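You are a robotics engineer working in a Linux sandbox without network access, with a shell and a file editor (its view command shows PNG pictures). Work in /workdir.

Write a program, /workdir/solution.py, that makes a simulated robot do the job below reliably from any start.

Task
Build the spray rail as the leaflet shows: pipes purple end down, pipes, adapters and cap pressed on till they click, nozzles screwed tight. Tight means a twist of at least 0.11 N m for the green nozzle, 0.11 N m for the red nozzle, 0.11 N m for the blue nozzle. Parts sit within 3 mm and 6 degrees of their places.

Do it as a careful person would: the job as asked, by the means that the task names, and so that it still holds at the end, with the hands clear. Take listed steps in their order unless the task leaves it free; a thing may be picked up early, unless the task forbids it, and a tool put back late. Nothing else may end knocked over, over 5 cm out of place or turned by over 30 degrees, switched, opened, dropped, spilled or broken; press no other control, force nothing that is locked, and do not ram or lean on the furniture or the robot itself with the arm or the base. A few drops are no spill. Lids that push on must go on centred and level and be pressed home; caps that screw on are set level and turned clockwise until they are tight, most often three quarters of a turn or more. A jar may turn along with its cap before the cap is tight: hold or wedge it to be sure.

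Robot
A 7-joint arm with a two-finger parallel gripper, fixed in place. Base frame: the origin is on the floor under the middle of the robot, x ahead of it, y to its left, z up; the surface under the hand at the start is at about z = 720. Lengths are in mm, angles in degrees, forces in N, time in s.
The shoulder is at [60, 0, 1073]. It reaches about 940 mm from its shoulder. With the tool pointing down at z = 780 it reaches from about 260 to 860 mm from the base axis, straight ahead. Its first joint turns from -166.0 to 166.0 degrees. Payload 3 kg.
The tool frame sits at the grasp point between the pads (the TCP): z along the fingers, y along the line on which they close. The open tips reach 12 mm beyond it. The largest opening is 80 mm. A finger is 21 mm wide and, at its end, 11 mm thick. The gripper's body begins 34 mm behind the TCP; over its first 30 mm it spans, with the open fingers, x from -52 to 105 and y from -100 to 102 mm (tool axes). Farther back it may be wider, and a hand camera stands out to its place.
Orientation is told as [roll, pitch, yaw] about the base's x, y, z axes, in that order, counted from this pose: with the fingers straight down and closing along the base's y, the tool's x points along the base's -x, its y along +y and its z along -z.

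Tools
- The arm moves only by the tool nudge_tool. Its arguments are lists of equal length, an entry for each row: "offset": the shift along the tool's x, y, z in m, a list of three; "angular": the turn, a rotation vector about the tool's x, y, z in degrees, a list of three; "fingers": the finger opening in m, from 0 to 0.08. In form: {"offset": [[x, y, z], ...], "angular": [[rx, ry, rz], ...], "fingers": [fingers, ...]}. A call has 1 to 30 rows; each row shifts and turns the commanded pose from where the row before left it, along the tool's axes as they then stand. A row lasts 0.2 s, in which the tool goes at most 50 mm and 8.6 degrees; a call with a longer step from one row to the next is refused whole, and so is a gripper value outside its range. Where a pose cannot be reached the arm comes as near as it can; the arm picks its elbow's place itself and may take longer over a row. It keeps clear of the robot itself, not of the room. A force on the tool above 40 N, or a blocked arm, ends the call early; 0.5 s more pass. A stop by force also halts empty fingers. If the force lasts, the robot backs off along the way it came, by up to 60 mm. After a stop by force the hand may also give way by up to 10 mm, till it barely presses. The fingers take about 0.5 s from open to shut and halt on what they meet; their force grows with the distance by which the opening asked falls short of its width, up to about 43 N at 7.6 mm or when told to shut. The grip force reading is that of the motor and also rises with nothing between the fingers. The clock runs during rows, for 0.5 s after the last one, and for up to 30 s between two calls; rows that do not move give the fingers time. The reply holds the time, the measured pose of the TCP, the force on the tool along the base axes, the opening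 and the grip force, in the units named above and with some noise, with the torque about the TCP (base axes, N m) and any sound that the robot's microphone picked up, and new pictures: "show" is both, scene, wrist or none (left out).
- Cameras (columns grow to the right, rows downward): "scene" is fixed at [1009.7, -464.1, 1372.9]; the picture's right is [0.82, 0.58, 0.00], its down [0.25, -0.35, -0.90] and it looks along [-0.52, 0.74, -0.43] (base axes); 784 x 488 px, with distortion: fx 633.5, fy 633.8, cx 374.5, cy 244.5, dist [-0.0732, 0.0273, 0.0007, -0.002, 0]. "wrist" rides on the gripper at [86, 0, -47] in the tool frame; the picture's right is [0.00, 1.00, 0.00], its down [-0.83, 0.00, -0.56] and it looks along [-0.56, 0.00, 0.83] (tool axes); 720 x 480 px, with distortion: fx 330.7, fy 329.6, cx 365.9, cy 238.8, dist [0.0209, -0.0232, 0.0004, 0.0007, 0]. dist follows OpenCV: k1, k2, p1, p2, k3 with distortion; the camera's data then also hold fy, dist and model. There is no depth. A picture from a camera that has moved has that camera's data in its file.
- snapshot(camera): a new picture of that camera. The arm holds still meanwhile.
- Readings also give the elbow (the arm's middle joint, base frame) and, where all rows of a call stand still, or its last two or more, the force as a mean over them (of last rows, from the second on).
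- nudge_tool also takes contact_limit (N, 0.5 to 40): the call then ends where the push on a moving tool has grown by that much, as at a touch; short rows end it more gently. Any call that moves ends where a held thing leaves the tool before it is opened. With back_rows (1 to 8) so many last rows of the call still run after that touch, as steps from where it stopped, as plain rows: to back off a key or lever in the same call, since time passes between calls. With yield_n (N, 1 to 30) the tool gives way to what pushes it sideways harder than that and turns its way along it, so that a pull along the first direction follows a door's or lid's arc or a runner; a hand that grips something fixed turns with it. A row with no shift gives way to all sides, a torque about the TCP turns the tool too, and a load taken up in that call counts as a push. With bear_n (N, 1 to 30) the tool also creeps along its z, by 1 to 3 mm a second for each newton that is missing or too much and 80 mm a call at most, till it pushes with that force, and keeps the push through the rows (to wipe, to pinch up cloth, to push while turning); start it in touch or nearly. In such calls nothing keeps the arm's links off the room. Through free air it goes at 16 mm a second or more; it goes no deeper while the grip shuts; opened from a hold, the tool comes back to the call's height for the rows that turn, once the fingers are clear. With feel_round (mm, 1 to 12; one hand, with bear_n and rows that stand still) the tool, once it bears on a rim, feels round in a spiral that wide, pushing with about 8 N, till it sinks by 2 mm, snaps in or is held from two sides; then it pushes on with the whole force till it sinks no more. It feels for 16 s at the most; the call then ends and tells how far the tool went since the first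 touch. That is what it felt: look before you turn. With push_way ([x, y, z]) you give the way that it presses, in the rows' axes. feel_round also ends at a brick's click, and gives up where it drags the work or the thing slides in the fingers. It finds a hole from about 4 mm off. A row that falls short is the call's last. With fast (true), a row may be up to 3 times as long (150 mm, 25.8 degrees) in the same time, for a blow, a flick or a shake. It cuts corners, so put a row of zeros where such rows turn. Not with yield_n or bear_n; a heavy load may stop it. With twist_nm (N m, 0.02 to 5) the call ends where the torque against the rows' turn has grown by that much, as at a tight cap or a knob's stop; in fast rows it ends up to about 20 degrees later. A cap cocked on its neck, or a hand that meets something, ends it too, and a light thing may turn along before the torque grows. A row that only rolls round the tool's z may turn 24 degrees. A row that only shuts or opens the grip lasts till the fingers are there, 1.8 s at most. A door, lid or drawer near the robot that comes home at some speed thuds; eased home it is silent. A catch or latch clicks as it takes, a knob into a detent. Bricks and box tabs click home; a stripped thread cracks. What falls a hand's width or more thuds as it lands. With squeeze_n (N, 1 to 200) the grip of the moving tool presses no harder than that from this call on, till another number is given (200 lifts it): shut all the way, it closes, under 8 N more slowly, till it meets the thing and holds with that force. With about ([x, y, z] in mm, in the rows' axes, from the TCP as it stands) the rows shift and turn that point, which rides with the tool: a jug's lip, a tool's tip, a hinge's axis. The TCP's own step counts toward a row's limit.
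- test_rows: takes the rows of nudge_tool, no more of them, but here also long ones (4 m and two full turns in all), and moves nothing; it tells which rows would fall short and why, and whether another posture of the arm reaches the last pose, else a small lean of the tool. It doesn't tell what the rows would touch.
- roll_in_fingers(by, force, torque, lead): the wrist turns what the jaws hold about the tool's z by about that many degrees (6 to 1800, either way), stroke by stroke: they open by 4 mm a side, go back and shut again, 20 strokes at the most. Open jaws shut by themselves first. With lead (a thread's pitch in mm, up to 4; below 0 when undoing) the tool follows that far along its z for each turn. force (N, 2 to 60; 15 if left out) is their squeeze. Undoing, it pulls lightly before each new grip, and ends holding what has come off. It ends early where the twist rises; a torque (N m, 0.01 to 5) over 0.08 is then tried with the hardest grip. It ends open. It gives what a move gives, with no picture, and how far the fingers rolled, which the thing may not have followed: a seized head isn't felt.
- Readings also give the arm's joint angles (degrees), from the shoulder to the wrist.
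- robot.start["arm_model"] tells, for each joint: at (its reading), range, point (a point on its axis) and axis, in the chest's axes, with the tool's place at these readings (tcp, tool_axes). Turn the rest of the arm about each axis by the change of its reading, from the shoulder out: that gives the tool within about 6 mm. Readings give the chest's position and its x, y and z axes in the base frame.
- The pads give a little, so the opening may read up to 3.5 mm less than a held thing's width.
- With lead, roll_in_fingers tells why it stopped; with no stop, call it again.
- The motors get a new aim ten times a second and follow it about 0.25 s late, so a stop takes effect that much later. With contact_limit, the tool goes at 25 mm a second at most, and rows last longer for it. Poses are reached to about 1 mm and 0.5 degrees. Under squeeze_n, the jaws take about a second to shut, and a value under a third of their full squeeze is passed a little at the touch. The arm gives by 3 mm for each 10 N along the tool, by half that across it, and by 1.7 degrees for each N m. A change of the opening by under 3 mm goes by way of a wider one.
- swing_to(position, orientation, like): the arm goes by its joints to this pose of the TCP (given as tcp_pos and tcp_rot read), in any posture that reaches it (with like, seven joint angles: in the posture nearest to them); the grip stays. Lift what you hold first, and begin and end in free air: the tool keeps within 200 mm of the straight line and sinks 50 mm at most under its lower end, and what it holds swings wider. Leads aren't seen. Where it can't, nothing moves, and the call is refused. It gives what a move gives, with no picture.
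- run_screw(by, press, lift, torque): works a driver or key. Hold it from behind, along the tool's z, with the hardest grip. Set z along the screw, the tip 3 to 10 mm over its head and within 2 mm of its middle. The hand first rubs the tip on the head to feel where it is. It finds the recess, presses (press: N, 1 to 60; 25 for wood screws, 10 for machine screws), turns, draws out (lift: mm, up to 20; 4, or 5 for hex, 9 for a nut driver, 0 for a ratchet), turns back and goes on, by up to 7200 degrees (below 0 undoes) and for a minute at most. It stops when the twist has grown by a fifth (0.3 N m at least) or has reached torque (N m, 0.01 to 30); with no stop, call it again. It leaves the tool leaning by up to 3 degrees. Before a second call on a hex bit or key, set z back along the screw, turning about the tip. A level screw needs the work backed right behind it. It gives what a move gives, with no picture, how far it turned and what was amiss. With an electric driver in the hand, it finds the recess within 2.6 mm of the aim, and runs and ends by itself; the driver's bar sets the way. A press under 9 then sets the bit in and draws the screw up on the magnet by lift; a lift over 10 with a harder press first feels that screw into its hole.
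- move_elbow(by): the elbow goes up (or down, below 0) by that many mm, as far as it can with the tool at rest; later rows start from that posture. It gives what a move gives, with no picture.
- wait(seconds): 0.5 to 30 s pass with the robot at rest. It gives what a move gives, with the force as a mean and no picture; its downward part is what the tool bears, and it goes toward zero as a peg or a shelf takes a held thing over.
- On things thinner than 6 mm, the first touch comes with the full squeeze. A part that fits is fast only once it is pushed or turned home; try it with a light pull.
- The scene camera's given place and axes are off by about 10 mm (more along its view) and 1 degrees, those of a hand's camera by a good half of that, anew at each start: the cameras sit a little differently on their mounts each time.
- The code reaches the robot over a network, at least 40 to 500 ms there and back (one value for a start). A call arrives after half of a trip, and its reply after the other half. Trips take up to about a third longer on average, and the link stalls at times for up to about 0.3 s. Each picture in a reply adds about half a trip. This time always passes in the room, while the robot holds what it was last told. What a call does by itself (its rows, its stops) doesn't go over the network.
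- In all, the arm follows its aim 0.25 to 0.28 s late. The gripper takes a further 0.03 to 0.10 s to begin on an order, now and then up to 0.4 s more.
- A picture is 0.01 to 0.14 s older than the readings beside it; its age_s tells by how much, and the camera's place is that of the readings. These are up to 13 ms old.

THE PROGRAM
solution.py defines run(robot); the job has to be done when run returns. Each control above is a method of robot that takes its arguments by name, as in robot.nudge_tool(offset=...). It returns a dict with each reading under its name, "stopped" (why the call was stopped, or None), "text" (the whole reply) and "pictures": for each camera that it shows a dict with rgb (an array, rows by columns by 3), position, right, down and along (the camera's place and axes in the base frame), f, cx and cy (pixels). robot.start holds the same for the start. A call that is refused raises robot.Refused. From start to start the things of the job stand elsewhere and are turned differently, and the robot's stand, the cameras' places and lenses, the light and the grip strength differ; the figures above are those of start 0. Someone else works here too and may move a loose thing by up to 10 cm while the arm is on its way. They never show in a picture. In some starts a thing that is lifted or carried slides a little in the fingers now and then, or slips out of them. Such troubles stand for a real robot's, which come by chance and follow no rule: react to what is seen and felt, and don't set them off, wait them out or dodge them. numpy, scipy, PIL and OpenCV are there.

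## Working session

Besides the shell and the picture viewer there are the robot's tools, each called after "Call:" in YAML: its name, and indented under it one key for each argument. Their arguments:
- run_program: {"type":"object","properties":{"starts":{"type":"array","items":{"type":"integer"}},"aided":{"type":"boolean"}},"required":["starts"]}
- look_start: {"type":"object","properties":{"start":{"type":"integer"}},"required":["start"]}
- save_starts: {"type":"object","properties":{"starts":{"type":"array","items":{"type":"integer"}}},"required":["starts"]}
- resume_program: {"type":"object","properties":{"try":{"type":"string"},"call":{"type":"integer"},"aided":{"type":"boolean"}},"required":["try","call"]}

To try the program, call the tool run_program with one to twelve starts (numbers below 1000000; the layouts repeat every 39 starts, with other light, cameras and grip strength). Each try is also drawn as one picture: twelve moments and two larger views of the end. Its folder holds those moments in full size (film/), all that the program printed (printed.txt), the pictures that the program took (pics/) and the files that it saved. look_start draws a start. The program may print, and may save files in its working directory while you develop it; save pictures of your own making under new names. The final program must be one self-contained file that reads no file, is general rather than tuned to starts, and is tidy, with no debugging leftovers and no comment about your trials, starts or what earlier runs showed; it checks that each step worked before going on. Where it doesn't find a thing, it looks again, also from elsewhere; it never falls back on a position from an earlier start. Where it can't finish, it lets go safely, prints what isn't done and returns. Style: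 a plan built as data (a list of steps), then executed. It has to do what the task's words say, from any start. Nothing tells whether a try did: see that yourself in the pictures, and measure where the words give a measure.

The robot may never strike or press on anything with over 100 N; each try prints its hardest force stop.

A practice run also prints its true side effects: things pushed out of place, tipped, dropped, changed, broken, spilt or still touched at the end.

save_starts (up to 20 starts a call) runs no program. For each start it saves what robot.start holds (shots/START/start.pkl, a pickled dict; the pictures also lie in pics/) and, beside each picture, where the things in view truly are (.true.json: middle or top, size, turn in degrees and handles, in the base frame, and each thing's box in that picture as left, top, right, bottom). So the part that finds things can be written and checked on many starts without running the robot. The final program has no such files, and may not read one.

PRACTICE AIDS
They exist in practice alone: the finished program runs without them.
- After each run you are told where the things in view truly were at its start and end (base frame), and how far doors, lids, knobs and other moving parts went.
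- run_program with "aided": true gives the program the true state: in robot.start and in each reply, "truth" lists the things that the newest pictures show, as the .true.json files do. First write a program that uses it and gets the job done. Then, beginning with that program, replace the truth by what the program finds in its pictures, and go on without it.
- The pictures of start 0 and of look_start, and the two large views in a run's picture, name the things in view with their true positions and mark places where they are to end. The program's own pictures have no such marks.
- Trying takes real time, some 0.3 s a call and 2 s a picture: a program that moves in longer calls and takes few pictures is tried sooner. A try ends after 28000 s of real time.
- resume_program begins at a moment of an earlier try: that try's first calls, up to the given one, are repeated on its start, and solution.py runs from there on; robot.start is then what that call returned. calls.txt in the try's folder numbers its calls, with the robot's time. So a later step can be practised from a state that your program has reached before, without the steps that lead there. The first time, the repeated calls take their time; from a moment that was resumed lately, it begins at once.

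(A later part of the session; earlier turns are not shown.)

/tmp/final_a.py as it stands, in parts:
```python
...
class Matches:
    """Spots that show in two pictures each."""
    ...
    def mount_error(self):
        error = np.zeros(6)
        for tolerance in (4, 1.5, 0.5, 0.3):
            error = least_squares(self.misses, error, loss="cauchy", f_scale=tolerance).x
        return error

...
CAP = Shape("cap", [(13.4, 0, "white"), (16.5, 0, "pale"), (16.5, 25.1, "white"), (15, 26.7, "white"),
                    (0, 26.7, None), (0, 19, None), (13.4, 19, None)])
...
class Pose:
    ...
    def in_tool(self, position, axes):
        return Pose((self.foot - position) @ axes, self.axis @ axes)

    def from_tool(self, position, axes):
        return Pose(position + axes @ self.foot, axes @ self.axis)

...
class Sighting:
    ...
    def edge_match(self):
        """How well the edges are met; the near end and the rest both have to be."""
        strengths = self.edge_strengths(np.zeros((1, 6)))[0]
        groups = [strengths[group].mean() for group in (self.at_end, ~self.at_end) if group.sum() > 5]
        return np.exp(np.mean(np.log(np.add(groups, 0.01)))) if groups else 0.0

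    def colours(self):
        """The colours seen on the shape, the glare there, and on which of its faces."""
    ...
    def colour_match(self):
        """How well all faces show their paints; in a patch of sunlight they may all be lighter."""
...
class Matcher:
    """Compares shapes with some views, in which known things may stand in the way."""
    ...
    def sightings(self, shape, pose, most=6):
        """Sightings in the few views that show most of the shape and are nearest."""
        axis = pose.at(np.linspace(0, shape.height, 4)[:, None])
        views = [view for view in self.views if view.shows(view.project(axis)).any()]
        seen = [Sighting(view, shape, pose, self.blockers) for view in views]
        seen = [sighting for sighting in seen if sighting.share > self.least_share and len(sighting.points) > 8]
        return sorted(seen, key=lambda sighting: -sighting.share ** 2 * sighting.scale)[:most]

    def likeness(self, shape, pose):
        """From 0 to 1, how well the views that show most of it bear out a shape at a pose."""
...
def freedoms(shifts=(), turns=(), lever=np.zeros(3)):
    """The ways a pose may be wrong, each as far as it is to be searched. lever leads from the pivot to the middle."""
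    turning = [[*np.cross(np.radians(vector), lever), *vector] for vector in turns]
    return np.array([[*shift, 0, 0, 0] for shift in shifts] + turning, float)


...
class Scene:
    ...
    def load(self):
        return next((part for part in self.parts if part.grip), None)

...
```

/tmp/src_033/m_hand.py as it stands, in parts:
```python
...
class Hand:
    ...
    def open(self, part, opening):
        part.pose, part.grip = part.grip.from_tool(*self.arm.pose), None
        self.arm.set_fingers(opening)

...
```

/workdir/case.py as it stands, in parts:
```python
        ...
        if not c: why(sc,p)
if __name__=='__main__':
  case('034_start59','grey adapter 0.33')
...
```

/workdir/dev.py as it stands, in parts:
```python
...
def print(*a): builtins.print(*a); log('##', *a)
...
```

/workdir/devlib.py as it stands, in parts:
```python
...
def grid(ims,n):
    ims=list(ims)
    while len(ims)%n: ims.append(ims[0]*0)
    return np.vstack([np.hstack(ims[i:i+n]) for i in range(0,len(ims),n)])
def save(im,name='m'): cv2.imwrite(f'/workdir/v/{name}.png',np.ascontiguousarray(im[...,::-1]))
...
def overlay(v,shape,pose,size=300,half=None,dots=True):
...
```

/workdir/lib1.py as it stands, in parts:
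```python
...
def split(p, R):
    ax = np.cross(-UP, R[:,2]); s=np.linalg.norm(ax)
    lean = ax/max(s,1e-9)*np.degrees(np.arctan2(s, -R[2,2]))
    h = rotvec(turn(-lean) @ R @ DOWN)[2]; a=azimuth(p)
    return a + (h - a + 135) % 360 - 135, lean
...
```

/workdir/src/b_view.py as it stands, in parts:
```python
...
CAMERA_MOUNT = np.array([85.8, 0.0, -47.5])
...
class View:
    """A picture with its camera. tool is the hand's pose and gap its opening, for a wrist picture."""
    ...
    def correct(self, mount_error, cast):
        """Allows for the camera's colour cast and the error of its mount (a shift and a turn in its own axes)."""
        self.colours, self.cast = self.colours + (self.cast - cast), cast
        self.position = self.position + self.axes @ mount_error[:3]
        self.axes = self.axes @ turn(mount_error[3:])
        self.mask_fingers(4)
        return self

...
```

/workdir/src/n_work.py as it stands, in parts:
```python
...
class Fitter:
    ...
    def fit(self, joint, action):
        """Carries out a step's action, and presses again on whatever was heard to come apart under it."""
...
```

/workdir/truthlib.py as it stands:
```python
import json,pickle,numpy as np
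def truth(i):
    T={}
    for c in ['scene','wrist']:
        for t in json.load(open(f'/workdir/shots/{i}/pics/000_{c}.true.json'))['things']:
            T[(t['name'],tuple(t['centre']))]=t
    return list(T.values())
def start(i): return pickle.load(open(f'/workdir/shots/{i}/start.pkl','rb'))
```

View /workdir/v/m.png

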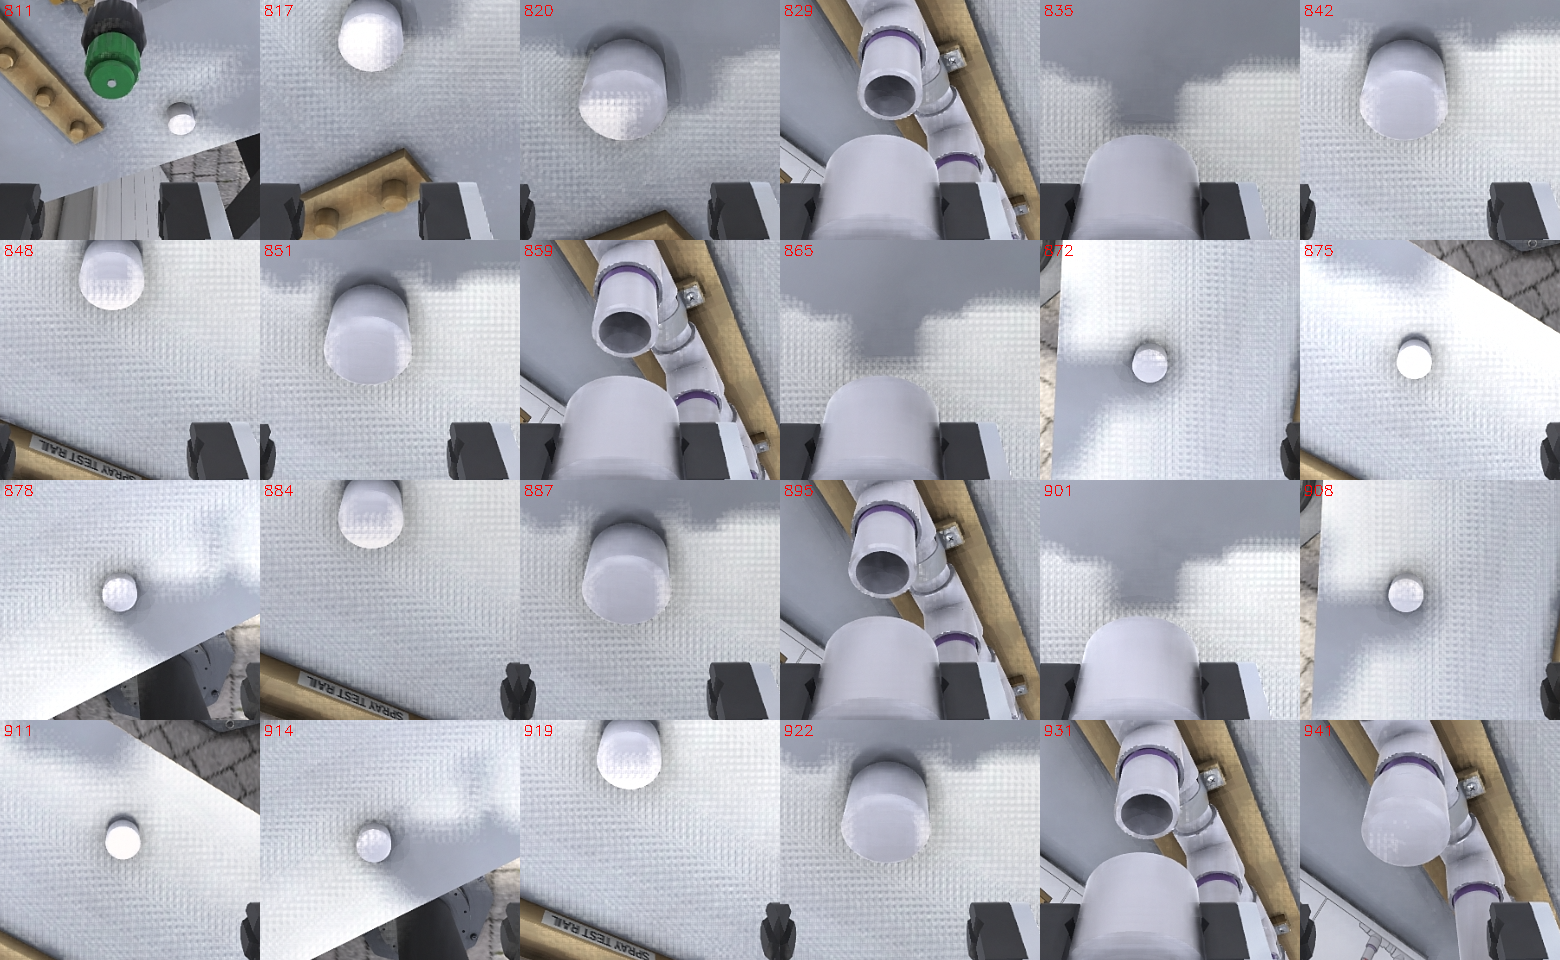

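```bash
cd /workdir && cat src/b_view.py; cat src/l_scene.py; cat devlib.py | head -60; cat runs/036_start30/pics/829_wrist.json
```

```text
# ---------------------------------------------------------------- pictures

CAMERA_MOUNT = np.array([85.8, 0.0, -47.5])
CAMERA_SLANT = 34.2


class View:
    """A picture with its camera. tool is the hand's pose and gap its opening, for a wrist picture."""

    def __init__(self, picture, tool=None, gap=80.0):
        self.rgb = picture["rgb"]
        self.position = np.array(picture["position"], float)
        left, _, right = np.linalg.svd(np.array([picture["right"], picture["down"], picture["along"]]).T)
        self.axes = left @ right
        self.lens = np.array([[picture["f"], 0, picture["cx"]],
                              [0, picture.get("fy", picture["f"]), picture["cy"]], [0, 0, 1.0]])
        self.distortion = np.array(picture.get("dist", np.zeros(5)), float)
        self.tool, self.gap = tool, gap
        self.usable = np.ones(self.rgb.shape[:2], np.uint8)
        if tool is not None:
            self.mask_fingers(14)
        smooth = cv2.GaussianBlur(self.rgb.astype(np.float32), (0, 0), 0.7)
        logs = np.log(smooth + 10)
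        typical = np.median(logs[self.usable > 0], 0)
        self.colours, self.cast = logs - typical, typical - typical.mean()
        self.glare = np.clip((smooth.max(-1) - 225) / 20, 0, 1)
        self.edges = edge_tensor(smooth)

    def correct(self, mount_error, cast):
        """Allows for the camera's colour cast and the error of its mount (a shift and a turn in its own axes)."""
        self.colours, self.cast = self.colours + (self.cast - cast), cast
        self.position = self.position + self.axes @ mount_error[:3]
        self.axes = self.axes @ turn(mount_error[3:])
        self.mask_fingers(4)
        return self

    def mask_fingers(self, margin):
        self.usable[:] = 1
        position, axes = self.tool
        for side in (-1, 1):
            for block in FINGER_BLOCKS:
                corners = block_points(block, 100) + [0, self.gap / 2, 0]
                self.hide(position + (corners * [1, side, 1]) @ axes.T, margin)

    def hide(self, corners, margin):
        """Leaves out the part of the picture that a convex thing with these corners covers."""
        outline = cv2.convexHull(self.project(corners, limit=False).clip(-5000, 5000).round().astype(np.int32))
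        cv2.fillConvexPoly(self.usable, outline, 0)
        cv2.polylines(self.usable, [outline], True, 0, 2 * margin + 1)

    def project(self, points, limit=True):
        """Pixels of base-frame points; with limit, those far outside the lens's field get a far-off pixel."""
        local = (np.asarray(points, float) - self.position) @ self.axes
        depth = np.maximum(local[..., 2], 1e-3)
        x, y = local[..., 0] / depth, local[..., 1] / depth
        r2 = np.minimum(x * x + y * y, 2.2)
        k1, k2, p1, p2, k3 = self.distortion
        gain = 1 + r2 * (k1 + r2 * (k2 + r2 * k3))
        u = x * gain + 2 * p1 * x * y + p2 * (r2 + 2 * x * x)
        v = y * gain + p1 * (r2 + 2 * y * y) + 2 * p2 * x * y
        pixels = np.stack([u, v], -1) * np.diag(self.lens)[:2] + self.lens[:2, 2]
        if limit:
            pixels[r2 >= 2.2] = -1000
        return pixels

    def rays(self, pixels):
        """Sight lines in the camera's axes, at depth 1."""
        flat = cv2.undistortPoints(np.asarray(pixels, float).reshape(-1, 1, 2), self.lens, self.distortion)
        return np.c_[flat.reshape(-1, 2), np.ones(len(flat))]

    def sample(self, image, pixels):
        grid = pixels.astype(np.float32).reshape(-1, pixels.shape[-2], 2)
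        values = cv2.remap(image, grid, None, cv2.INTER_LINEAR, borderMode=cv2.BORDER_REPLICATE)
        return values.reshape(pixels.shape[:-1] + image.shape[2:])

    def shows(self, pixels):
        rows, columns = self.usable.shape
        x, y = pixels[..., 0].round().astype(int), pixels[..., 1].round().astype(int)
        inside = (x > 1) & (x < columns - 2) & (y > 1) & (y < rows - 2)
        return inside & (self.usable[y.clip(0, rows - 1), x.clip(0, columns - 1)] > 0)


def edge_tensor(image):
    """The colour gradient's products (xx, xy, yy), scaled so that a clear edge peaks near 1."""
    light = cv2.GaussianBlur(image, (0, 0), 3) + 25
    across, down = (cv2.Sobel(image, -1, *order) / (8 * light) for order in ((1, 0), (0, 1)))
    tensor = np.stack([across * across, across * down, down * down], -1).mean(2)
    peak = cv2.dilate(np.sqrt(tensor[..., 0] + tensor[..., 2]), np.ones((5, 5)))
    return tensor / (peak[..., None] + 0.02) ** 2


def camera_pose(position, heading, tilt):
    """The tool pose that puts the hand's camera at a position, looking tilt degrees up from straight down."""
    axes = attitude(heading, CAMERA_SLANT - tilt)
    return position - axes @ CAMERA_MOUNT, axes


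# A block is (x from, x to, y from, y to, z from, z to) in tool axes; a finger's y counts from its pad.
FINGER_BLOCKS = [(-10.5, 10.5, 0, 12, -9, 12), (-10.5, 10.5, 8, 19, -17, -7), (-10.5, 10.5, 12, 27, -36, -16)]


def block_points(block, spacing):
    """Points on the faces of a block, at most this far apart."""
    low, high = np.reshape(block, (3, 2)).T
    ticks = [np.linspace(a, b, int(np.ceil((b - a) / spacing)) + 1) for a, b in zip(low, high)]
    points = np.stack(np.meshgrid(*ticks), -1).reshape(-1, 3)
    return points[((points == low) | (points == high)).any(1)]


# ---------------------------------------------------------------- keeping track of the bench

# Camera places for a survey: u, v, height over the table, heading from the rail's v, tilt from straight down.
SURVEY = [(-230, -290, 330, 0, 20), (-270, -30, 350, -70, 15), (-20, -120, 340, -50, 0), (0, -340, 300, 0, 45),
          (230, -290, 330, 10, 20), (280, -50, 350, 80, 15), (150, 80, 350, 160, 15), (-150, 80, 350, 160, 15),
          (-60, -120, 350, 90, 30), (0, -130, 280, 0, 30)]
LOOKING_Z = 970.0


def raised(position, axes, z):
    """A pose lifted to a height, or as near to it as the arm reaches."""
    while z > position[2] and reach_margin(at_height(position, z), axes) < 0:
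        z -= 5
    return at_height(position, max(z, position[2])), axes


def drawn_in(position, axes, z):
    """A pose brought towards the shoulder, away from the walls, and lifted to a height."""
    outward = (position - SHOULDER) * [1, 1, 0]
    return raised(position - np.clip(np.linalg.norm(outward) - 450, 0, 150) * unit(outward), axes, z)


class Scene:
    """What is known of the bench and of each part, the looking that keeps it true, and the ways across it."""

    def __init__(self, arm, parts):
        self.arm, self.parts = arm, parts
        self.calibration = None
        self.bench = None
        self.poor_views = []

    @property
    def load(self):
        return next((part for part in self.parts if part.grip), None)

    def missing(self):
        return [part for part in self.parts if not part.pose and not part.grip]

    def loose(self):
        return [part for part in self.parts if part.pose and not part.fitted]

    def part_obstacles(self, *without):
        return [thing for part in self.parts if part.pose and part not in without for thing in part.obstacles()]

    def obstacles(self, *without):
        return self.bench.obstacles + self.part_obstacles(*without)

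    def matcher(self, views, *without):
        return Matcher(views, self.bench.rail_body + self.part_obstacles(*without))

    def is_open_way(self, stations, floor, spare):
        """Whether the hand and its load pass everything with some room to spare and stay above a height."""
        obstacles, load = self.obstacles() + [slab(self.bench.rail, 2000, 2000, floor)], self.load
        poses = stations[:1] + [pose for leg in zip(stations, stations[1:]) for pose in poses_between(*leg, 25)]
        for position, axes in poses:
            if room(position, axes, obstacles, self.arm.opening or 35) < spare:
                return False
            if load:
                core = load.grip.from_tool(position, axes).at(np.linspace(0, load.shape.height, 6)[:, None])
                if min(thing.distance(core).min() for thing in obstacles) < load.shape.radius + 8:
                    return False
        return True

    def ways_over(self, position, axes):
        """Ways to above a pose, the best first: higher than any loose part could be; then closer or roundabout."""
        tallest = max([60] + [part.shape.height for part in self.parts if not part.fitted and not part.grip])
        for z in range(800, 1200, 15):
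            yield [raised(*self.arm.pose, z), raised(position, axes, z)], RAIL_BOARD_Z + tallest - 8, 12
        for spare in (12, 5, 0, -FIRM_ALLOWANCE - 1):
            for z in range(1050, 800, -25):
                start, end = raised(*self.arm.pose, z), raised(position, axes, z)
                yield [start, end], TABLE_Z, spare
                yield [start, drawn_in(*start, z), drawn_in(*end, z), end], TABLE_Z, spare

    def go_over(self, position, axes):
        """Rises as far as needed and crosses to above a pose."""
        self.arm.untangle()
        stations = next((way[0] for way in self.ways_over(position, axes) if self.is_open_way(*way)), None)
        if not stations:
            raise Trouble("there is no open way across the bench")
        if stations[0][0][2] > self.arm.position[2] + 1:
            self.arm.move_freely(*stations[0], step=30)
        for station in stations[1:]:
            self.arm.move_freely(*station)
        self.arm.raise_elbow()

    def go_to(self, position, axes):
        self.go_over(position, axes)
        if self.arm.position[2] > position[2] + 8:
            self.arm.move_freely(position, axes, step=25)

    def look(self):
        view = self.arm.picture()
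        return view.correct(*self.calibration) if self.calibration else view

    def look_from(self, camera, heading, tilt):
        """A wrist picture from as near to a viewpoint high over the work as the arm reaches."""
        outward = bearing(camera - SHOULDER)
        heading = outward + np.clip((heading - outward + 135) % 360 - 135, -90, 180)
        easy = at_height(SHOULDER + 480 * level(outward), camera[2])
        for share in np.linspace(0, 1, 21):
            position, axes = camera_pose(camera + share * (easy - camera), heading, tilt)
            position[2] = max(position[2], LOOKING_Z)
            if reach_margin(position, axes) > 5 and (not self.bench or room(position, axes, self.obstacles()) > 15):
                break
        (self.go_to if self.bench else self.arm.move_freely)(position, axes)
        return self.look()

    def survey_views(self, rail, shift=0.0):
        return [self.look_from(rail.point(u + shift, v, TABLE_Z + height), rail.angle + 90 + heading, tilt)
                for u, v, height, heading, tilt in SURVEY]

    def find_rail_roughly(self):
        """Looks where the fixed camera shows the rail, and failing that all round."""
        _, rail = find_rail([View(self.arm.robot.start["pictures"]["scene"])])
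        viewpoints = [(rail.point(0, -60, TABLE_Z + 350), rail.angle + 90)] if rail else []
        viewpoints += [(at_height(480 * level(angle), TABLE_Z + 350), angle) for angle in (60, 30, 0, -30, -60)]
        finds = []
        for camera, heading in viewpoints:
            finds.append(find_rail([self.look_from(camera, heading, 15)]))
            if finds[-1][0] > 0.75:
                break
        _, rail = max(finds, key=lambda find: find[0])
        if not rail:
            raise Trouble("the rail is nowhere in view")
        return rail

    def measure_bench(self, rough):
        """Calibrates the hand's camera and measures the bench, in pictures from round the rail. Gives the pictures."""
        self.calibration = None
        views = self.survey_views(rough)
        matches = Matches(views)
        self.calibration = (matches.mount_error(), np.median([view.cast for view in views], 0))
        views = [view.correct(*self.calibration) for view in views]
        _, rail = find_rail(views)
        if rail and np.linalg.norm(rail.middle - rough.middle) > 60:
            views += self.survey_views(rail)
        self.bench = Bench(views, rail or rough, matches.points(self.calibration[0]))
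        return views

    def survey(self):
        """Measures the bench and finds the parts, looking again from other places if need be."""
        rough = self.find_rail_roughly()
        try:
            views = self.measure_bench(rough)
        except Trouble as trouble:
            print(f"Looking again: {trouble}")
            views = self.measure_bench(Frame(rough.point(50, -30), rough.angle + 8))
        self.search(views)
        if self.missing():
            self.search(self.survey_views(self.bench.rail, 70))

    def search(self, views, least=LIKELY):
        search(views, self.bench, self.missing(), self.part_obstacles(), least)
        twins = [part for part in self.loose() if part.paint == "charcoal"]
        if len(twins) == 2 and twins[0].lightness > twins[1].lightness:
            twins[0].pose, twins[1].pose = twins[1].pose, twins[0].pose
            twins[0].lightness, twins[1].lightness = twins[1].lightness, twins[0].lightness

    def find(self, part, near):
        """Looks for a part from three sides of where it was last, and then all over the bench."""
        part.pose = part.grip = None
        self.arm.opening = 80
        outward = bearing(near - SHOULDER)
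        views = [self.look_from(at_height(near, TABLE_Z + 330) - 110 * level(heading), heading, 12)
                 for heading in outward + np.array([-80, 40, 160])]
        self.search(views, SURE)
        for shift in (0, 70):
            if not part.pose:
                self.search(views + self.survey_views(self.bench.rail, shift))

    def check(self):
        """Takes a picture and follows the loose parts that it shows well. Tells whether all were still there."""
        view, gone = self.look(), []
        poorly_shown = [part for part, camera in self.poor_views if np.linalg.norm(camera - view.position) < 25]
        for part in self.loose():
            matcher = self.matcher([view], part)
            if any(seen.share > 0.7 and seen.scale > 0.8 for seen in matcher.sightings(part.shape, part.pose)):
                pose = matcher.fit(part.shape, part.pose, rest_freedoms(part.pose, 3))
                score = matcher.likeness(part.shape, pose)
                beside = matcher.fit(part.shape, pose, rest_freedoms(pose, 16)) if score < SURE else pose
                if max(0.14, 0.65 * matcher.likeness(part.shape, beside)) > score and part not in poorly_shown:
                    gone.append((part, part.middle))
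                elif score > LIKELY and np.linalg.norm(view.position - pose.foot) < 260:
                    part.pose = pose
        for part, _ in gone:
            part.pose = None
        for part, place in gone:
            if not part.pose:
                self.find(part, place)
            if part.pose and np.linalg.norm(part.middle - place) < 3:
                self.poor_views.append((part, view.position))
        return not gone

    def free_spots(self, near, part):
        """Places on the table for a part, with room all round and in easy reach, the best first."""
        (left, right), (front, _) = self.bench.limits
        places = self.bench.rail.grid((left + 100, right - 100), (front + 70, 60), 20, TABLE_Z).reshape(-1, 3)
        things = [thing for thing in self.obstacles(part) if thing.top > TABLE_Z + 1]
        space = np.min([thing.distance(places + z * UP) for thing in things for z in (5, 40)], 0)
        stretch = np.abs(np.linalg.norm((places - SHOULDER)[:, :2], axis=1) - 500)
        crowding = np.maximum(130 - space, 0) - 0.1 * np.minimum(space, 250)
        cost = crowding + np.maximum(stretch - 90, 0) + 0.05 * np.linalg.norm(places - near, axis=1)
        spots = []
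        for index in np.argsort(cost):
            if space[index] > 45 and all(np.linalg.norm(places[index] - spot) > 90 for spot in spots):
                spots.append(places[index])
        return spots[:4]


import glob,pickle,time,sys,os
for _f in sorted(glob.glob('/workdir/src/*.py')): exec(compile(open(_f).read(),_f,'exec'))
from truthlib import truth as truth0, start as start0
def loadview(f):
    d=pickle.load(open(f,'rb')); p=d['pic']; p['rgb']=cv2.imdecode(p['rgb'],1)
    v=View(p,(np.array(d['tcp_pos'],float),Rotation.from_euler('xyz',d['tcp_rot'],degrees=True).as_matrix()@TOOL_DOWN),d['finger_gap']); v.truth=d['truth']; return v
def loadviews(d,n=None): return [loadview(f) for f in sorted(glob.glob(d+'/v[0-9]*.pkl'))[:n]]
def mount(d,n=11):
    f=d+'/mount.npy'
    if not os.path.exists(f): np.save(f,Matches(loadviews(d,n)).mount_error())
    return np.load(f)
def calibrated(d,n=11): 
    e=mount(d); vs=loadviews(d,n); cast=np.median([v.cast for v in vs[:11]],0); return [v.correct(e,cast) for v in vs]
def grid(ims,n):
    ims=list(ims)
    while len(ims)%n: ims.append(ims[0]*0)
    return np.vstack([np.hstack(ims[i:i+n]) for i in range(0,len(ims),n)])
def save(im,name='m'): cv2.imwrite(f'/workdir/v/{name}.png',np.ascontiguousarray(im[...,::-1]))
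SETS=[f'/workdir/runs/013_start{i}' for i in (0,1,2,4,6,13,19,24)]
np.set_printoptions(suppress=True,linewidth=200,precision=2)
def lv(f):
    d=pickle.load(open(f,'rb'))
    return View(d['pictures']['wrist'],(np.array(d['tcp_pos'],float),Rotation.from_euler('xyz',d['tcp_rot'],degrees=True).as_matrix()@TOOL_DOWN),d['finger_gap'])
def overlay(v,shape,pose,size=300,half=None,dots=True):
    c=v.project(pose.at(shape.height/2)[None])[0]
    ax,eye=pose.facing(v.position); P,T=shape.outline(eye); px=v.project(pose.foot+P@ax.T)
    if half is None: half=np.abs(px-c).max()*1.35+4 if len(px) else 50
    k=size/(2*half); M=np.array([[k,0,size/2-k*c[0]],[0,k,size/2-k*c[1]]])
    im=cv2.warpAffine(v.rgb,M,(size,size),flags=cv2.INTER_CUBIC)
    if dots:
        for q in px@M[:,:2].T+M[:,2]: cv2.circle(im,tuple((q*8).round().astype(int)),9,(0,255,255),-1,cv2.LINE_AA,3)
    return im
def shape_of(n):
    if 'screen' in n: return SCREEN
    if 'cap' in n: return CAP
    if 'adapter' in n: return adapter(n.split()[0])
    if 'nozzle' in n: return nozzle(n.split()[0])
    return pipe(dict(long=125,medium=100,short=75,stub=52)[n.split()[0]])
def bench_of(d,vs): return Bench(vs,Frame(*pickle.load(open(d+'/rail.pk','rb'))),np.load(d+'/pts.npy'))
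def draw_obs(v,obs,im=None):
    im=v.rgb.copy() if im is None else im
    for o in obs:
        h=np.array(o.half)+[o.radius,o.radius,0]
        if h.max()>1000: continue
        for a in range(3):
            b,c=[i for i in range(3) if i!=a]
            for sb in(-1,1):
                for sc in(-1,1):
                    P=np.zeros((150,3)); P[:,a]=np.linspace(-h[a],h[a],150); P[:,b]=sb*h[b]; P[:,c]=sc*h[c]
                    P=o.middle+P@o.axes.T; P=P[P[:,2]>=719.9]
                    for q in v.project(P) if len(P) else []: 
                        if abs(q).max()<2000: cv2.circle(im,tuple(q.round().astype(int)),0,(255,0,0))
    return im
def all_parts():
    ch=adapter('charcoal')
    return [Part(n,ch if p=='charcoal' else shape_of(n),p) for n,p in [('long riser','purple'),('medium riser','purple'),('short riser','purple'),('stub pipe','purple'),('purple adapter','purple'),('black adapter','charcoal'),('grey adapter','charcoal'),('red nozzle','red'),('green nozzle','green'),('blue nozzle','blue')]+[('yellow screen','yellow')]*3+[('flush cap','white')]]

def runview(d,n):
    f=f'{d}/v{n:03d}.pkl'; D=pickle.load(open(f,'rb')); v=loadview(f)
    if D.get('cal'): v.correct(*D['cal'])
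{"position": [610.4, 278.8, 938.3], "right": [-0.9395, -0.3427, 0.0014], "down": [-0.2831, 0.7785, 0.5602], "along": [-0.193, 0.5259, -0.8284], "f": 330.7, "cx": 365.9, "cy": 238.8, "fy": 329.6, "dist": [0.0209, -0.0232, 0.0004, 0.0007, 0], "model": "radial", "age_s": 0.126}
```

```bash
cd /workdir && cat dev.py; cat build.sh; cat src/d_calib.py; grep -h "hover" runs/031_start*/log.txt runs/032_start*/log.txt | head -20
```

```text
import builtins, pickle, sys, time, traceback
def log(*a): builtins.print(*a, file=open('log.txt','a'))
def print(*a): builtins.print(*a); log('##', *a)
def _who(n=3):
    f=sys._getframe(2); names=[]
    while f and len(names)<n:
        if f.f_code.co_name not in ('run_rows','_rd','call','move','f','<genexpr>','<listcomp>'): names.append(f.f_code.co_name)
        f=f.f_back
    return '<'.join(names)
_read = Arm.read
def _rd(self, r):
    _read(self, r)
    extra = [l[:130].replace('the force on the tool changed by as much as was asked; the commanded pose now lies on the row\'s line, as far along as the tool go','CONTACT') for l in r['text'].split('\n') if not l.startswith(('t:','tcp_','wrist_f','moment','finger_','joint','elbow','chest','mean'))]
    log('c%d t%.1f' % (getattr(self.robot,'calls',0), r['t']), _who(), r['tcp_pos'], r['tcp_rot'], 'F', r['wrist_force'], 'Mz', r['moment'][2], 'gap', r['finger_gap'], 'J', [round(j) for j in r.get('joint angles',r.get('joint_angles',[]))], extra if extra else '')
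    return r
Arm.read = _rd
SPY=[None]
class Spy:
    def __init__(s, robot): s.r=robot; s.n=0; s.calls=0; s.last=robot.start; s.truth=robot.start.get('truth'); SPY[0]=s
    def __getattr__(s, k):
        v=getattr(s.r,k)
        if k in ('nudge_tool','wait','test_rows','move_elbow','swing_to'):
            def f(**kw):
                s.calls+=1; r=v(**kw)
                if k!='test_rows': s.last=r
                elif 'every row is in reach' not in r['text']: log('   test_rows:', r['text'][:160].replace('\n',' '))
                return r
            return f
        return v
    def snapshot(s, camera):
        r=s.r.snapshot(camera=camera); s.n+=1; s.calls+=1; s.truth=r.get('truth')
        p=dict(r['pictures'][camera]); p['rgb']=cv2.imencode('.png',p['rgb'])[1]
        sc=SCENE[0]
        state={q.name:(q.pose and (q.pose.foot,q.pose.axis),q.grip and (q.grip.foot,q.grip.axis),q.fitted) for q in sc.parts} if sc else None
        pickle.dump(dict(pic=p,truth=r.get('truth'),state=state,who=_who(4),cal=sc and sc.calibration,**{k:s.last[k] for k in ('tcp_pos','tcp_rot','finger_gap','t')}),open(f'v{s.n:03d}.pkl','wb')); log('   snap',s.n)
        return r
SCENE=[None]
def r1(x): return np.round(x,1).tolist()
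def true_of(name, near):
    key='screen' if 'screen' in name else name
    c=[t for t in (SPY[0].truth or []) if key in t['name'] and 'board' not in t['name']]
    if not c: return ''
    t=min(c,key=lambda t:np.linalg.norm(np.array(t['centre'])-near)); return 'TRUE %s tilt %s err %s'%(t['centre'],t['tilt'],r1(near-t['centre']))
def wrap(cls,name,after):
    old=getattr(cls,name)
    def f(self,*a,**k):
        t=time.process_time(); r=old(self,*a,**k); after(self,r,time.process_time()-t,*a,**k); return r
    setattr(cls,name,f)
def _init(self,r,t,*a): SCENE[0]=self
wrap(Scene,'__init__',_init)
SCORES={}
_share=share_out
def share_out(*a):
    r=_share(*a); SCORES.clear(); SCORES.update({p:s for p,(s,_) in r.items()}); return r
def _searched(self,r,t,views,*a):
    log('   SEARCH cpu %.0f'%t,'missing',[p.name for p in self.missing()])
    for p in SCORES: log('     >' if len(SCORES)<5 or SCORES[p]<0.3 or p.pose.tilt>1 else '      ',p.name,'%.2f'%SCORES[p],r1(p.pose.at(p.shape.height/2)),'tilt %.0f'%p.pose.tilt,'light %.2f'%(p.lightness or 0))
wrap(Scene,'search',_searched)
def _surveyed(self,r,t):
    b=self.bench; log('   BENCH',r1(b.rail.middle),r1(b.rail.angle),r1(b.limits),r1(b.sockets[:,:2]),np.round(self.calibration[0],2))
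    pickle.dump({**b.__dict__,'rail':(b.rail.middle,b.rail.angle),**{k:[(o.middle,o.axes,o.half,o.radius,o.firm) for o in v] for k,v in b.__dict__.items() if isinstance(v,list)}},open('bench.pk','wb'))
    pickle.dump(dict(cal=self.calibration,parts={p.name:(p.pose and (p.pose.foot,p.pose.axis),p.fitted,p.lightness) for p in self.parts},opening=80),open('state_0.pk','wb'))
wrap(Scene,'survey',_surveyed)
def _like(self,r,t,shape,pose):
    w=_who(2)
    if any(k in w for k in ('check','hover','sight_mate','sight_part')) and 'search' not in w: LIKES.append('%s %.2f'%(shape.kind[:3],r))
LIKES=[]
wrap(Matcher,'likeness',_like)
def likes():
    s=' '.join(LIKES); LIKES.clear(); return s
wrap(Scene,'check',lambda self,r,t: log('   CHECK',r,likes()))
def _plan(self,c,t,part,*a,**k):
    log('   PLAN',part.name,'cpu %.1f'%t, c and 'cost %.1f grip %s slant %.0f easing %.0f pick h%.0f lean %.0f open %.0f place h%.0f lean %.0f open %.0f'%(c.cost,r1(c.grip.foot),angle_between(c.grip.axis,-UP),c.easing,heading_and_lean(c.pick.position,c.pick.axes)[0],lean_of(c.pick.axes),c.pick.opening,heading_and_lean(c.place.position,c.place.axes)[0],lean_of(c.place.axes),c.place.opening))
wrap(Hand,'plan',_plan)
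def _shut(self,r,t,part):
    if 'grip_nozzle' not in _who(3): log('   GRIP',part.name,r1(part.grip.foot),r1(100*part.grip.axis),true_of(part.name,part.grip.from_tool(*self.arm.pose).at(part.shape.height/2)))
wrap(Hand,'shut_on',_shut)
def _hov(self,r,t,part,*a):
    log('   HELD',part.name,r1(part.grip.foot),r1(100*part.grip.axis),likes(),true_of(part.name,part.grip.from_tool(*self.arm.pose).at(part.shape.height/2)))
wrap(Hand,'hover',_hov)
wrap(Fitter,'sight_mate',lambda self,r,t,j,v,p: log('   MATE',r1(j.seat.foot),'moved',r1((j.seat.foot-j.mate.pose.foot)[:2]),likes()))
wrap(Fitter,'sight_part',lambda self,r,t,j: log('   ABOVE',j.part.name,r and round(r,1),likes(),true_of(j.part.name,j.seat.at(j.part.shape.height/2))))
_persist=Fitter.persist
def persist(fitter,work,joint,arg,n):
    sc=fitter.scene; pz=lambda p: p and (p.foot,p.axis)
    if joint.part.fitted: return True
    if isinstance(arg,str):
        pickle.dump(dict(cal=sc.calibration,parts={p.name:(pz(p.pose),p.fitted,p.lightness) for p in sc.parts},opening=sc.arm.opening),open('state_%d.pk'%SPY[0].calls,'wb'))
        log('== STEP',joint.part.name,'call',SPY[0].calls,'real',time.strftime('%H:%M:%S'))
    return _persist(fitter,work,joint,arg,n)
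Fitter.persist=persist
def restore(d,call):
    def survey(self):
        S=pickle.load(open(f'/workdir/runs/{d}/state_{call}.pk','rb')); B=pickle.load(open(f'/workdir/runs/{d}/bench.pk','rb'))
        self.calibration=S['cal']; self.arm.opening=S['opening']; SPY[0].calls=call
        b=self.bench=Bench.__new__(Bench)
        for k,v in B.items(): setattr(b,k,[Obstacle(*o) for o in v] if isinstance(v,list) else v)
        b.rail=Frame(*B['rail']); pickle.dump(B,open('bench.pk','wb'))
        for p in self.parts:
            pose,p.fitted,p.lightness=S['parts'][p.name]; p.pose=pose and Pose(*pose)
    Scene.survey=survey
    Fitter.is_shut_in_later=lambda *a: False
_run=run
def run(robot):
    try: _run(Spy(robot))
    except Exception: log(traceback.format_exc()); raise
#!/bin/bash
# usage: build.sh [extra.py ...]   (dev build with logging)
cd /workdir; cat src/*.py dev.py "$@" > solution.py; python -c "import ast;ast.parse(open('solution.py').read())"
# ---------------------------------------------------------------- the hand camera's mount

def features(view):
    """Sight lines, descriptions and sizes of the corners and spots in a picture."""
    grey = cv2.cvtColor(view.rgb, cv2.COLOR_RGB2GRAY)
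    finder = cv2.SIFT_create(1500, contrastThreshold=0.015, enable_precise_upscale=True)
    spots, looks = finder.detectAndCompute(grey, view.usable)
    if len(spots) < 2:
        raise Trouble("the hand's camera shows nothing")
    return (view.rays([spot.pt for spot in spots]), np.sqrt(looks / looks.sum(1, keepdims=True)),
            np.array([spot.size for spot in spots]))


class Matches:
    """Spots that show in two pictures each."""

    def __init__(self, views):
        found = [features(view) for view in views]
        pairs = []
        for i, j in zip(*np.triu_indices(len(views), 1)):
            if np.linalg.norm(views[i].position - views[j].position) > 40:
                likeness = found[i][1] @ found[j][1].T
                other, (second, best) = likeness.argmax(1), np.sort(likeness, 1)[:, -2:].T
                mutual = likeness.argmax(0)[other] == np.arange(len(other))
                for k in np.nonzero(mutual & (1 - best < 0.7 * (1 - second)))[0]:
                    pairs.append([i, j, *found[i][0][k], *found[j][0][other[k]], found[i][2][k]])
        if len(pairs) < 100:
            raise Trouble("the pictures have too little in common to calibrate the camera")
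        pairs = np.array(pairs)
        self.index = pairs[:, :2].astype(int).T
        self.rays = np.stack([pairs[:, 2:5], pairs[:, 5:8]])
        self.weight = views[0].lens[0, 0] / np.hypot(1, pairs[:, 8] / 6)
        self.axes = np.array([view.axes for view in views])
        self.positions = np.array([view.position for view in views])

    def sight_lines(self, mount_error):
        axes = (self.axes @ turn(mount_error[3:]))[self.index]
        origins = (self.positions + self.axes @ mount_error[:3])[self.index]
        return origins, np.einsum("snij,snj->sni", axes, self.rays), axes

    def misses(self, mount_error):
        """By how many pixels each pair of sight lines fails to meet."""
        origins, rays, axes = self.sight_lines(mount_error)
        normals = np.cross(origins[1] - origins[0], rays[::-1])
        slopes = np.einsum("snij,sni->snj", axes, normals)[..., :2]
        return self.weight * (rays[0] * normals[0]).sum(1) / np.sqrt((slopes ** 2).sum((0, 2)) + 1e-9)

    def mount_error(self):
        error = np.zeros(6)
        for tolerance in (4, 1.5, 0.5, 0.3):
            error = least_squares(self.misses, error, loss="cauchy", f_scale=tolerance).x
        return error

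    def points(self, mount_error):
        """Where the sight lines meet, for the pairs that agree."""
        origins, rays, _ = self.sight_lines(mount_error)
        rays = unit(rays)
        normal = np.cross(rays[0], rays[1])
        spread = (normal ** 2).sum(1)
        depth = (np.cross(origins[1] - origins[0], rays[1]) * normal).sum(1) / np.maximum(spread, 1e-9)
        good = (np.abs(self.misses(mount_error)) < 0.7) & (spread > 0.03) & (depth > 100)
        return (origins[0] + depth[:, None] * rays[0])[good]


c49 t125.2 move_freely<go_to<hover [564.2, -6.7, 781.0] [-0.2, -0.2, 40.0] F [-0.2, 0.1, 1.1] Mz -0.03 gap 32.1 J [1, 26, -2, 135, 2, 19, -42] 
c50 t126.5 picture<look<hover [564.3, -6.8, 780.6] [-0.2, -0.1, 40.0] F [0.3, -0.1, 0.1] Mz -0.04 gap 32.1 J [1, 26, -2, 135, 2, 19, -42] 
c81 t190.3 move_freely<go_to<hover [660.2, 120.3, 790.2] [-0.3, 20.0, -0.2] F [0.3, 0.7, -0.2] Mz -0.02 gap 25.8 J [12, 44, -2, 94, 5, 62, 7] 
c82 t191.7 picture<look<hover [660.2, 120.2, 790.4] [-0.3, 20.0, -0.2] F [-0.8, 0.8, -0.1] Mz -0.05 gap 25.8 J [12, 44, -2, 94, 5, 62, 7] 
c111 t243.1 move_freely<go_to<hover [634.0, 110.7, 825.9] [-0.3, -49.6, 90.5] F [0.1, 0.9, 0.1] Mz 0.02 gap 25.4 J [-20, 35, 21, 115, 54, 49, -136] 
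c112 t244.5 picture<look<hover [634.0, 110.7, 825.8] [-0.3, -49.6, 90.7] F [0.0, 0.7, -0.7] Mz 0.0 gap 25.4 J [-20, 35, 21, 115, 54, 49, -136] 
c145 t313.3 move_freely<go_to<hover [347.8, 524.0, 899.9] [-0.1, 0.0, 110.2] F [-0.9, 0.3, 1.0] Mz -0.04 gap 25.4 J [44, 22, 18, 117, -10, 42, -42] 
c146 t314.6 picture<look<hover [347.9, 523.6, 899.8] [-0.1, 0.0, 110.1] F [0.3, -0.1, -0.1] Mz 0.01 gap 25.4 J [44, 22, 18, 117, -10, 42, -42] 
c171 t355.2 move_freely<go_to<hover [283.1, 588.5, 951.0] [-0.2, -0.1, 110.2] F [0.1, -0.7, -1.2] Mz 0.01 gap 25.3 J [49, 23, 22, 108, -11, 51, -34] 
c172 t356.6 picture<look<hover [283.0, 588.5, 950.8] [-0.2, -0.1, 110.2] F [0.0, 0.1, -0.8] Mz 0.0 gap 25.3 J [49, 23, 22, 108, -11, 51, -34] 
c198 t402.5 move_freely<go_to<hover [475.0, 396.6, 877.1] [0.1, 0.0, 90.0] F [-0.5, 0.6, -0.3] Mz 0.04 gap 25.6 J [44, 21, 0, 122, 0, 37, -46] 
c199 t403.9 picture<look<hover [474.9, 396.7, 876.9] [0.1, 0.1, 90.0] F [0.7, -0.2, -0.5] Mz 0.01 gap 25.6 J [44, 21, 0, 122, 0, 37, -46] 
c225 t445.5 picture<look<hover [410.4, 460.5, 927.0] [0.0, 0.3, 99.9] F [0.3, 0.7, -0.1] Mz 0.03 gap 25.8 J [47, 16, 6, 120, -3, 44, -45] 
c250 t487.1 picture<look<hover [346.3, 523.6, 912.5] [0.3, 0.0, 110.1] F [-0.4, -0.2, -0.5] Mz -0.01 gap 31.9 J [49, 20, 13, 116, -6, 44, -45] 
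c280 t536.8 picture<look<hover [282.2, 585.9, 961.2] [-0.3, 0.1, 120.2] F [0.3, 0.0, 0.1] Mz 0.01 gap 32.4 J [53, 21, 18, 108, -8, 52, -46] 
c309 t587.4 picture<look<hover [411.4, 459.3, 939.2] [0.0, -0.8, 100.1] F [0.1, 0.3, -0.1] Mz 0.03 gap 32.1 J [40, 15, 13, 121, -4, 44, -45] 
c343 t649.2 picture<look<hover [284.0, 587.6, 996.0] [0.1, -15.0, -159.9] F [-0.3, 0.5, 0.0] Mz 0.01 gap 14.6 J [45, 26, 25, 95, 0, 71, -132] 
c370 t706.2 picture<look<hover [347.0, 523.7, 945.7] [-0.2, 0.1, 109.8] F [1.1, 0.5, -0.8] Mz -0.02 gap 14.4 J [46, 18, 16, 116, -7, 48, -44] 
c395 t752.7 picture<look<hover [409.1, 459.4, 972.9] [0.0, -9.8, 100.1] F [0.4, -0.4, 0.3] Mz -0.03 gap 14.4 J [31, 10, 20, 124, 6, 40, -53] 
c418 t790.4 picture<look<hover [346.6, 523.6, 936.6] [-0.2, -0.1, 110.2] F [0.3, -0.4, 1.1] Mz -0.01 gap 24.0 J [38, 19, 24, 116, -11, 47, -42] 
```

```bash
cd /workdir && cat > capq.py <<'EOF'
from devlib import *
import json
def pv(f,gap=80.):
    p=json.load(open(f[:-4]+'.json')); p['rgb']=cv2.imread(f)[...,::-1].copy()
    C=np.array([p['right'],p['down'],p['along']]).T
    s=np.radians(34.2)
    Ct=np.array([[0,1,0],[-np.cos(s),0,-np.sin(s)],[-np.sin(s),0,np.cos(s)]]).T
    l,_,r=np.linalg.svd(C@Ct.T); A=l@r
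    return View(p,(np.array(p['position'])-A@CAMERA_MOUNT,A),gap)
def pics(d): return sorted(glob.glob(d+'/pics/*_wrist.png'),key=lambda f:int(f.split('/')[-1].split('_')[0]))
def cal(d):
    fs=pics(d); vs=[pv(f) for f in fs[2:12]]
    return Matches(vs).mount_error(),np.median([v.cast for v in vs],0)
if __name__=='__main__':
    d='runs/036_start30'; print([f[-14:] for f in pics(d)[:14]])
    c=cal(d); print(c); ims=[]
    for n in (829,835,859,865,895,901,931):
        v=pv(f'{d}/pics/{n}_wrist.png',31.8); print(n,'own cast',v.cast); v.correct(*c)
        pos,A=v.tool
        m=Matcher([v],(),0.05)
        e=Pose(np.array([0,0,14.]),np.array([0,0,-1.])).from_tool(pos,A)
        pose=m.fit(CAP,e,freedoms([3*A[:,0],8*A[:,2]]),4)
        s=m.sightings(CAP,pose)[0]
        col,gl,faces=s.colours()
        print(n,pose.in_tool(pos,A).foot,'like %.2f share %.2f edge %.2f colour %.2f'%(m.likeness(CAP,pose),s.share,s.edge_match(),s.colour_match()),[(f,(faces==f).sum(),col[faces==f].mean(0)) for f in np.unique(faces)])
        ims.append(overlay(v,CAP,pose))
    save(grid(ims,4))
EOF
rm -f v/m.png; python3 capq.py; grep -h "HELD flush" runs/03[1-5]_start*/log.txt | cut -c1-120
```

```text
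['/000_wrist.png', '/004_wrist.png', '/008_wrist.png', '/012_wrist.png', '/015_wrist.png', '/019_wrist.png', '/023_wrist.png', '/026_wrist.png', '/031_wrist.png', '/034_wrist.png', '/038_wrist.png', '/042_wrist.png', '/051_wrist.png', '/055_wrist.png']
(array([7.17, 5.08, 5.58, 0.28, 0.26, 0.26]), array([-0.04, -0.02,  0.06], dtype=float32))
829 own cast [-0.04 -0.02  0.06]
829 [-1.82  0.   21.79] like 0.13 share 0.51 edge 0.51 colour 0.37 [(np.int64(1), np.int64(26), array([0.07, 0.06, 0.06], dtype=float32)), (np.int64(2), np.int64(3), array([0.02, 0.01, 0.01], dtype=float32)), (np.int64(3), np.int64(56), array([-0.28, -0.29, -0.28], dtype=float32))]
835 own cast [-0.05 -0.02  0.07]
835 [-2.09 -0.   21.97] like 0.11 share 0.51 edge 0.30 colour 0.49 [(np.int64(1), np.int64(26), array([0.07, 0.05, 0.05], dtype=float32)), (np.int64(2), np.int64(3), array([0.05, 0.04, 0.05], dtype=float32)), (np.int64(3), np.int64(55), array([-0.25, -0.26, -0.25], dtype=float32))]
859 own cast [-0.04 -0.02  0.06]
859 [-1.87 -0.   21.39] like 0.12 share 0.50 edge 0.51 colour 0.34 [(np.int64(1), np.int64(26), array([0.07, 0.05, 0.05], dtype=float32)), (np.int64(2), np.int64(3), array([0.02, 0.01, 0.01], dtype=float32)), (np.int64(3), np.int64(55), array([-0.29, -0.3 , -0.29], dtype=float32))]
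865 own cast [-0.05 -0.02  0.07]
865 [-2.06 -0.   21.44] like 0.11 share 0.50 edge 0.33 colour 0.45 [(np.int64(1), np.int64(26), array([0.06, 0.04, 0.04], dtype=float32)), (np.int64(2), np.int64(3), array([0.04, 0.03, 0.04], dtype=float32)), (np.int64(3), np.int64(55), array([-0.26, -0.27, -0.26], dtype=float32))]
895 own cast [-0.04 -0.02  0.06]
895 [-1.6  -0.   20.99] like 0.11 share 0.50 edge 0.44 colour 0.36 [(np.int64(1), np.int64(26), array([0.08, 0.06, 0.06], dtype=float32)), (np.int64(2), np.int64(3), array([0.02, 0.  , 0.01], dtype=float32)), (np.int64(3), np.int64(55), array([-0.28, -0.3 , -0.29], dtype=float32))]
901 own cast [-0.05 -0.02  0.07]
901 [-1.68 -0.   20.91] like 0.09 share 0.50 edge 0.29 colour 0.45 [(np.int64(1), np.int64(26), array([0.07, 0.05, 0.05], dtype=float32)), (np.int64(2), np.int64(3), array([0.05, 0.03, 0.04], dtype=float32)), (np.int64(3), np.int64(55), array([-0.26, -0.27, -0.26], dtype=float32))]
931 own cast [-0.04 -0.02  0.06]
931 [-0.94  0.   21.71] like 0.14 share 0.51 edge 0.49 colour 0.41 [(np.int64(1), np.int64(26), array([0.09, 0.07, 0.07], dtype=float32)), (np.int64(2), np.int64(3), array([0.02, 0.  , 0.01], dtype=float32)), (np.int64(3), np.int64(55), array([-0.27, -0.28, -0.27], dtype=float32))]
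   HELD flush cap [-0.0, -0.0, 20.6] [-0.3, -0.0, -100.0] cap 0.14 cap 0.16 cap 0.17 cap 0.18 TRUE [474.0, 395.0, 882.0]
   HELD flush cap [0.1, 0.0, 21.1] [-0.3, -0.0, -100.0] cap 0.13 cap 0.12 cap 0.14 cap 0.18 TRUE [431.0, -508.0, 884.0] 
   HELD flush cap [0.4, 0.0, 21.3] [-0.0, -0.0, -100.0] cap 0.16 cap 0.16 cap 0.18 cap 0.18 TRUE [615.0, 467.0, 883.0] t
   HELD flush cap [-0.8, 0.0, 20.0] [0.2, 0.0, -100.0] cap 0.20 cap 0.15 cap 0.16 cap 0.20 TRUE [546.0, 326.0, 884.0] ti
   HELD flush cap [-0.4, 0.0, 20.0] [-0.5, -0.0, -100.0] cap 0.17 cap 0.15 cap 0.17 cap 0.19 TRUE [665.0, 43.0, 883.0] t
   HELD flush cap [-0.9, 0.0, 19.9] [0.0, 0.0, -100.0] cap 0.14 cap 0.13 cap 0.15 cap 0.23 TRUE [545.0, 396.0, 883.0] ti
   HELD flush cap [0.1, 0.0, 20.5] [-0.2, -0.0, -100.0] cap 0.17 cap 0.17 cap 0.18 cap 0.18 TRUE [546.0, 398.0, 884.0] t
   HELD flush cap [0.0, -0.0, 20.9] [-0.5, 0.0, -100.0] cap 0.12 cap 0.12 cap 0.14 cap 0.15 TRUE [717.0, -155.0, 882.0] 
   HELD flush cap [1.1, -0.0, 20.0] [-0.5, -0.0, -100.0] cap 0.17 cap 0.18 cap 0.19 cap 0.19 TRUE [546.0, 466.0, 884.0] 
   HELD flush cap [-0.7, 0.0, 19.8] [0.0, -0.0, -100.0] cap 0.16 cap 0.14 cap 0.15 cap 0.17 TRUE [509.0, 431.0, 883.0] t
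   HELD flush cap [1.8, -0.0, 19.4] [-8.9, -0.0, -99.6] cap 0.19 cap 0.19 cap 0.19 cap 0.20 TRUE [546.0, 466.0, 883.0] t
   HELD flush cap [0.2, 0.0, 19.4] [0.3, 0.0, -100.0] cap 0.20 cap 0.20 cap 0.21 cap 0.21 TRUE [474.0, 395.0, 882.0] til
   HELD flush cap [0.2, -0.0, 19.6] [0.3, 0.0, -100.0] cap 0.18 cap 0.18 cap 0.20 cap 0.20 TRUE [615.0, 397.0, 882.0] ti
   HELD flush cap [-0.0, -0.0, 19.2] [0.3, 0.0, -100.0] cap 0.17 cap 0.17 cap 0.16 cap 0.17 TRUE [474.0, 467.0, 885.0] t
   HELD flush cap [-0.4, 0.0, 20.2] [-0.0, 0.0, -100.0] cap 0.19 cap 0.18 cap 0.19 cap 0.22 TRUE [471.0, 467.0, 884.0] t
   HELD flush cap [4.2, 0.0, 18.6] [-26.2, -0.0, -96.5] cap 0.21 cap 0.16 cap 0.21 cap 0.26 TRUE [614.0, 467.0, 884.0] t
   HELD flush cap [-0.6, 0.0, 20.6] [-0.9, 0.0, -100.0] cap 0.16 cap 0.16 cap 0.14 cap 0.18 TRUE [544.0, 399.0, 885.0] t
   HELD flush cap [-0.8, -0.0, 19.9] [0.5, 0.0, -100.0] cap 0.21 cap 0.19 cap 0.21 cap 0.23 TRUE [581.0, 360.0, 883.0] t
   HELD flush cap [-0.3, -0.0, 19.2] [0.2, 0.0, -100.0] cap 0.12 cap 0.12 cap 0.09 cap 0.11 TRUE [509.0, 430.0, 882.0] t
   HELD flush cap [-0.9, 0.0, 25.7] [-0.3, 0.0, -100.0] cap 0.29 cap 0.30 cap 0.31 cap 0.27 TRUE [568.0, 128.0, 774.0] t
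   HELD flush cap [-0.5, -0.0, 19.9] [-17.7, -0.0, -98.4] cap 0.19 cap 0.16 cap 0.15 cap 0.24 TRUE [509.0, 432.0, 884.0]
   HELD flush cap [-0.0, 0.0, 19.8] [-0.3, -0.0, -100.0] cap 0.21 cap 0.18 cap 0.16 cap 0.21 TRUE [432.0, -508.0, 883.0]
   HELD flush cap [0.6, -0.0, 20.7] [-0.3, -0.0, -100.0] cap 0.17 cap 0.19 cap 0.19 cap 0.19 TRUE [545.0, 324.0, 883.0] 
   HELD flush cap [-12.5, 0.0, 7.0] [100.0, 0.0, 0.4] cap 0.33 cap 0.28 cap 0.36 cap 0.39 TRUE [348.0, 349.0, 777.0] til
   HELD flush cap [8.1, -0.0, 20.7] [-76.6, 0.0, -64.3] cap 0.31 cap 0.35 cap 0.22 cap 0.31 TRUE [544.0, 468.0, 885.0] t
   HELD flush cap [0.2, 0.0, 20.5] [-0.0, -0.0, -100.0] cap 0.14 cap 0.16 cap 0.15 cap 0.17 TRUE [544.0, 327.0, 885.0] t
   HELD flush cap [-12.7, 0.0, 9.6] [100.0, -0.0, 0.2] cap 0.24 cap 0.28 cap 0.26 cap 0.30 TRUE [462.0, 97.0, 779.0] til
   HELD flush cap [-16.1, 0.0, 16.2] [93.9, -0.0, -34.3] cap 0.36 cap 0.38 cap 0.39 cap 0.40 TRUE [459.0, 92.0, 773.0] t
   HELD flush cap [-0.3, 0.0, 20.6] [-0.2, -0.0, -100.0] cap 0.15 cap 0.18 cap 0.18 cap 0.20 TRUE [665.0, 47.0, 884.0] t
   HELD flush cap [0.0, 0.0, 20.3] [-0.2, 0.0, -100.0] cap 0.21 cap 0.21 cap 0.23 cap 0.23 TRUE [545.0, 394.0, 884.0] ti
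```

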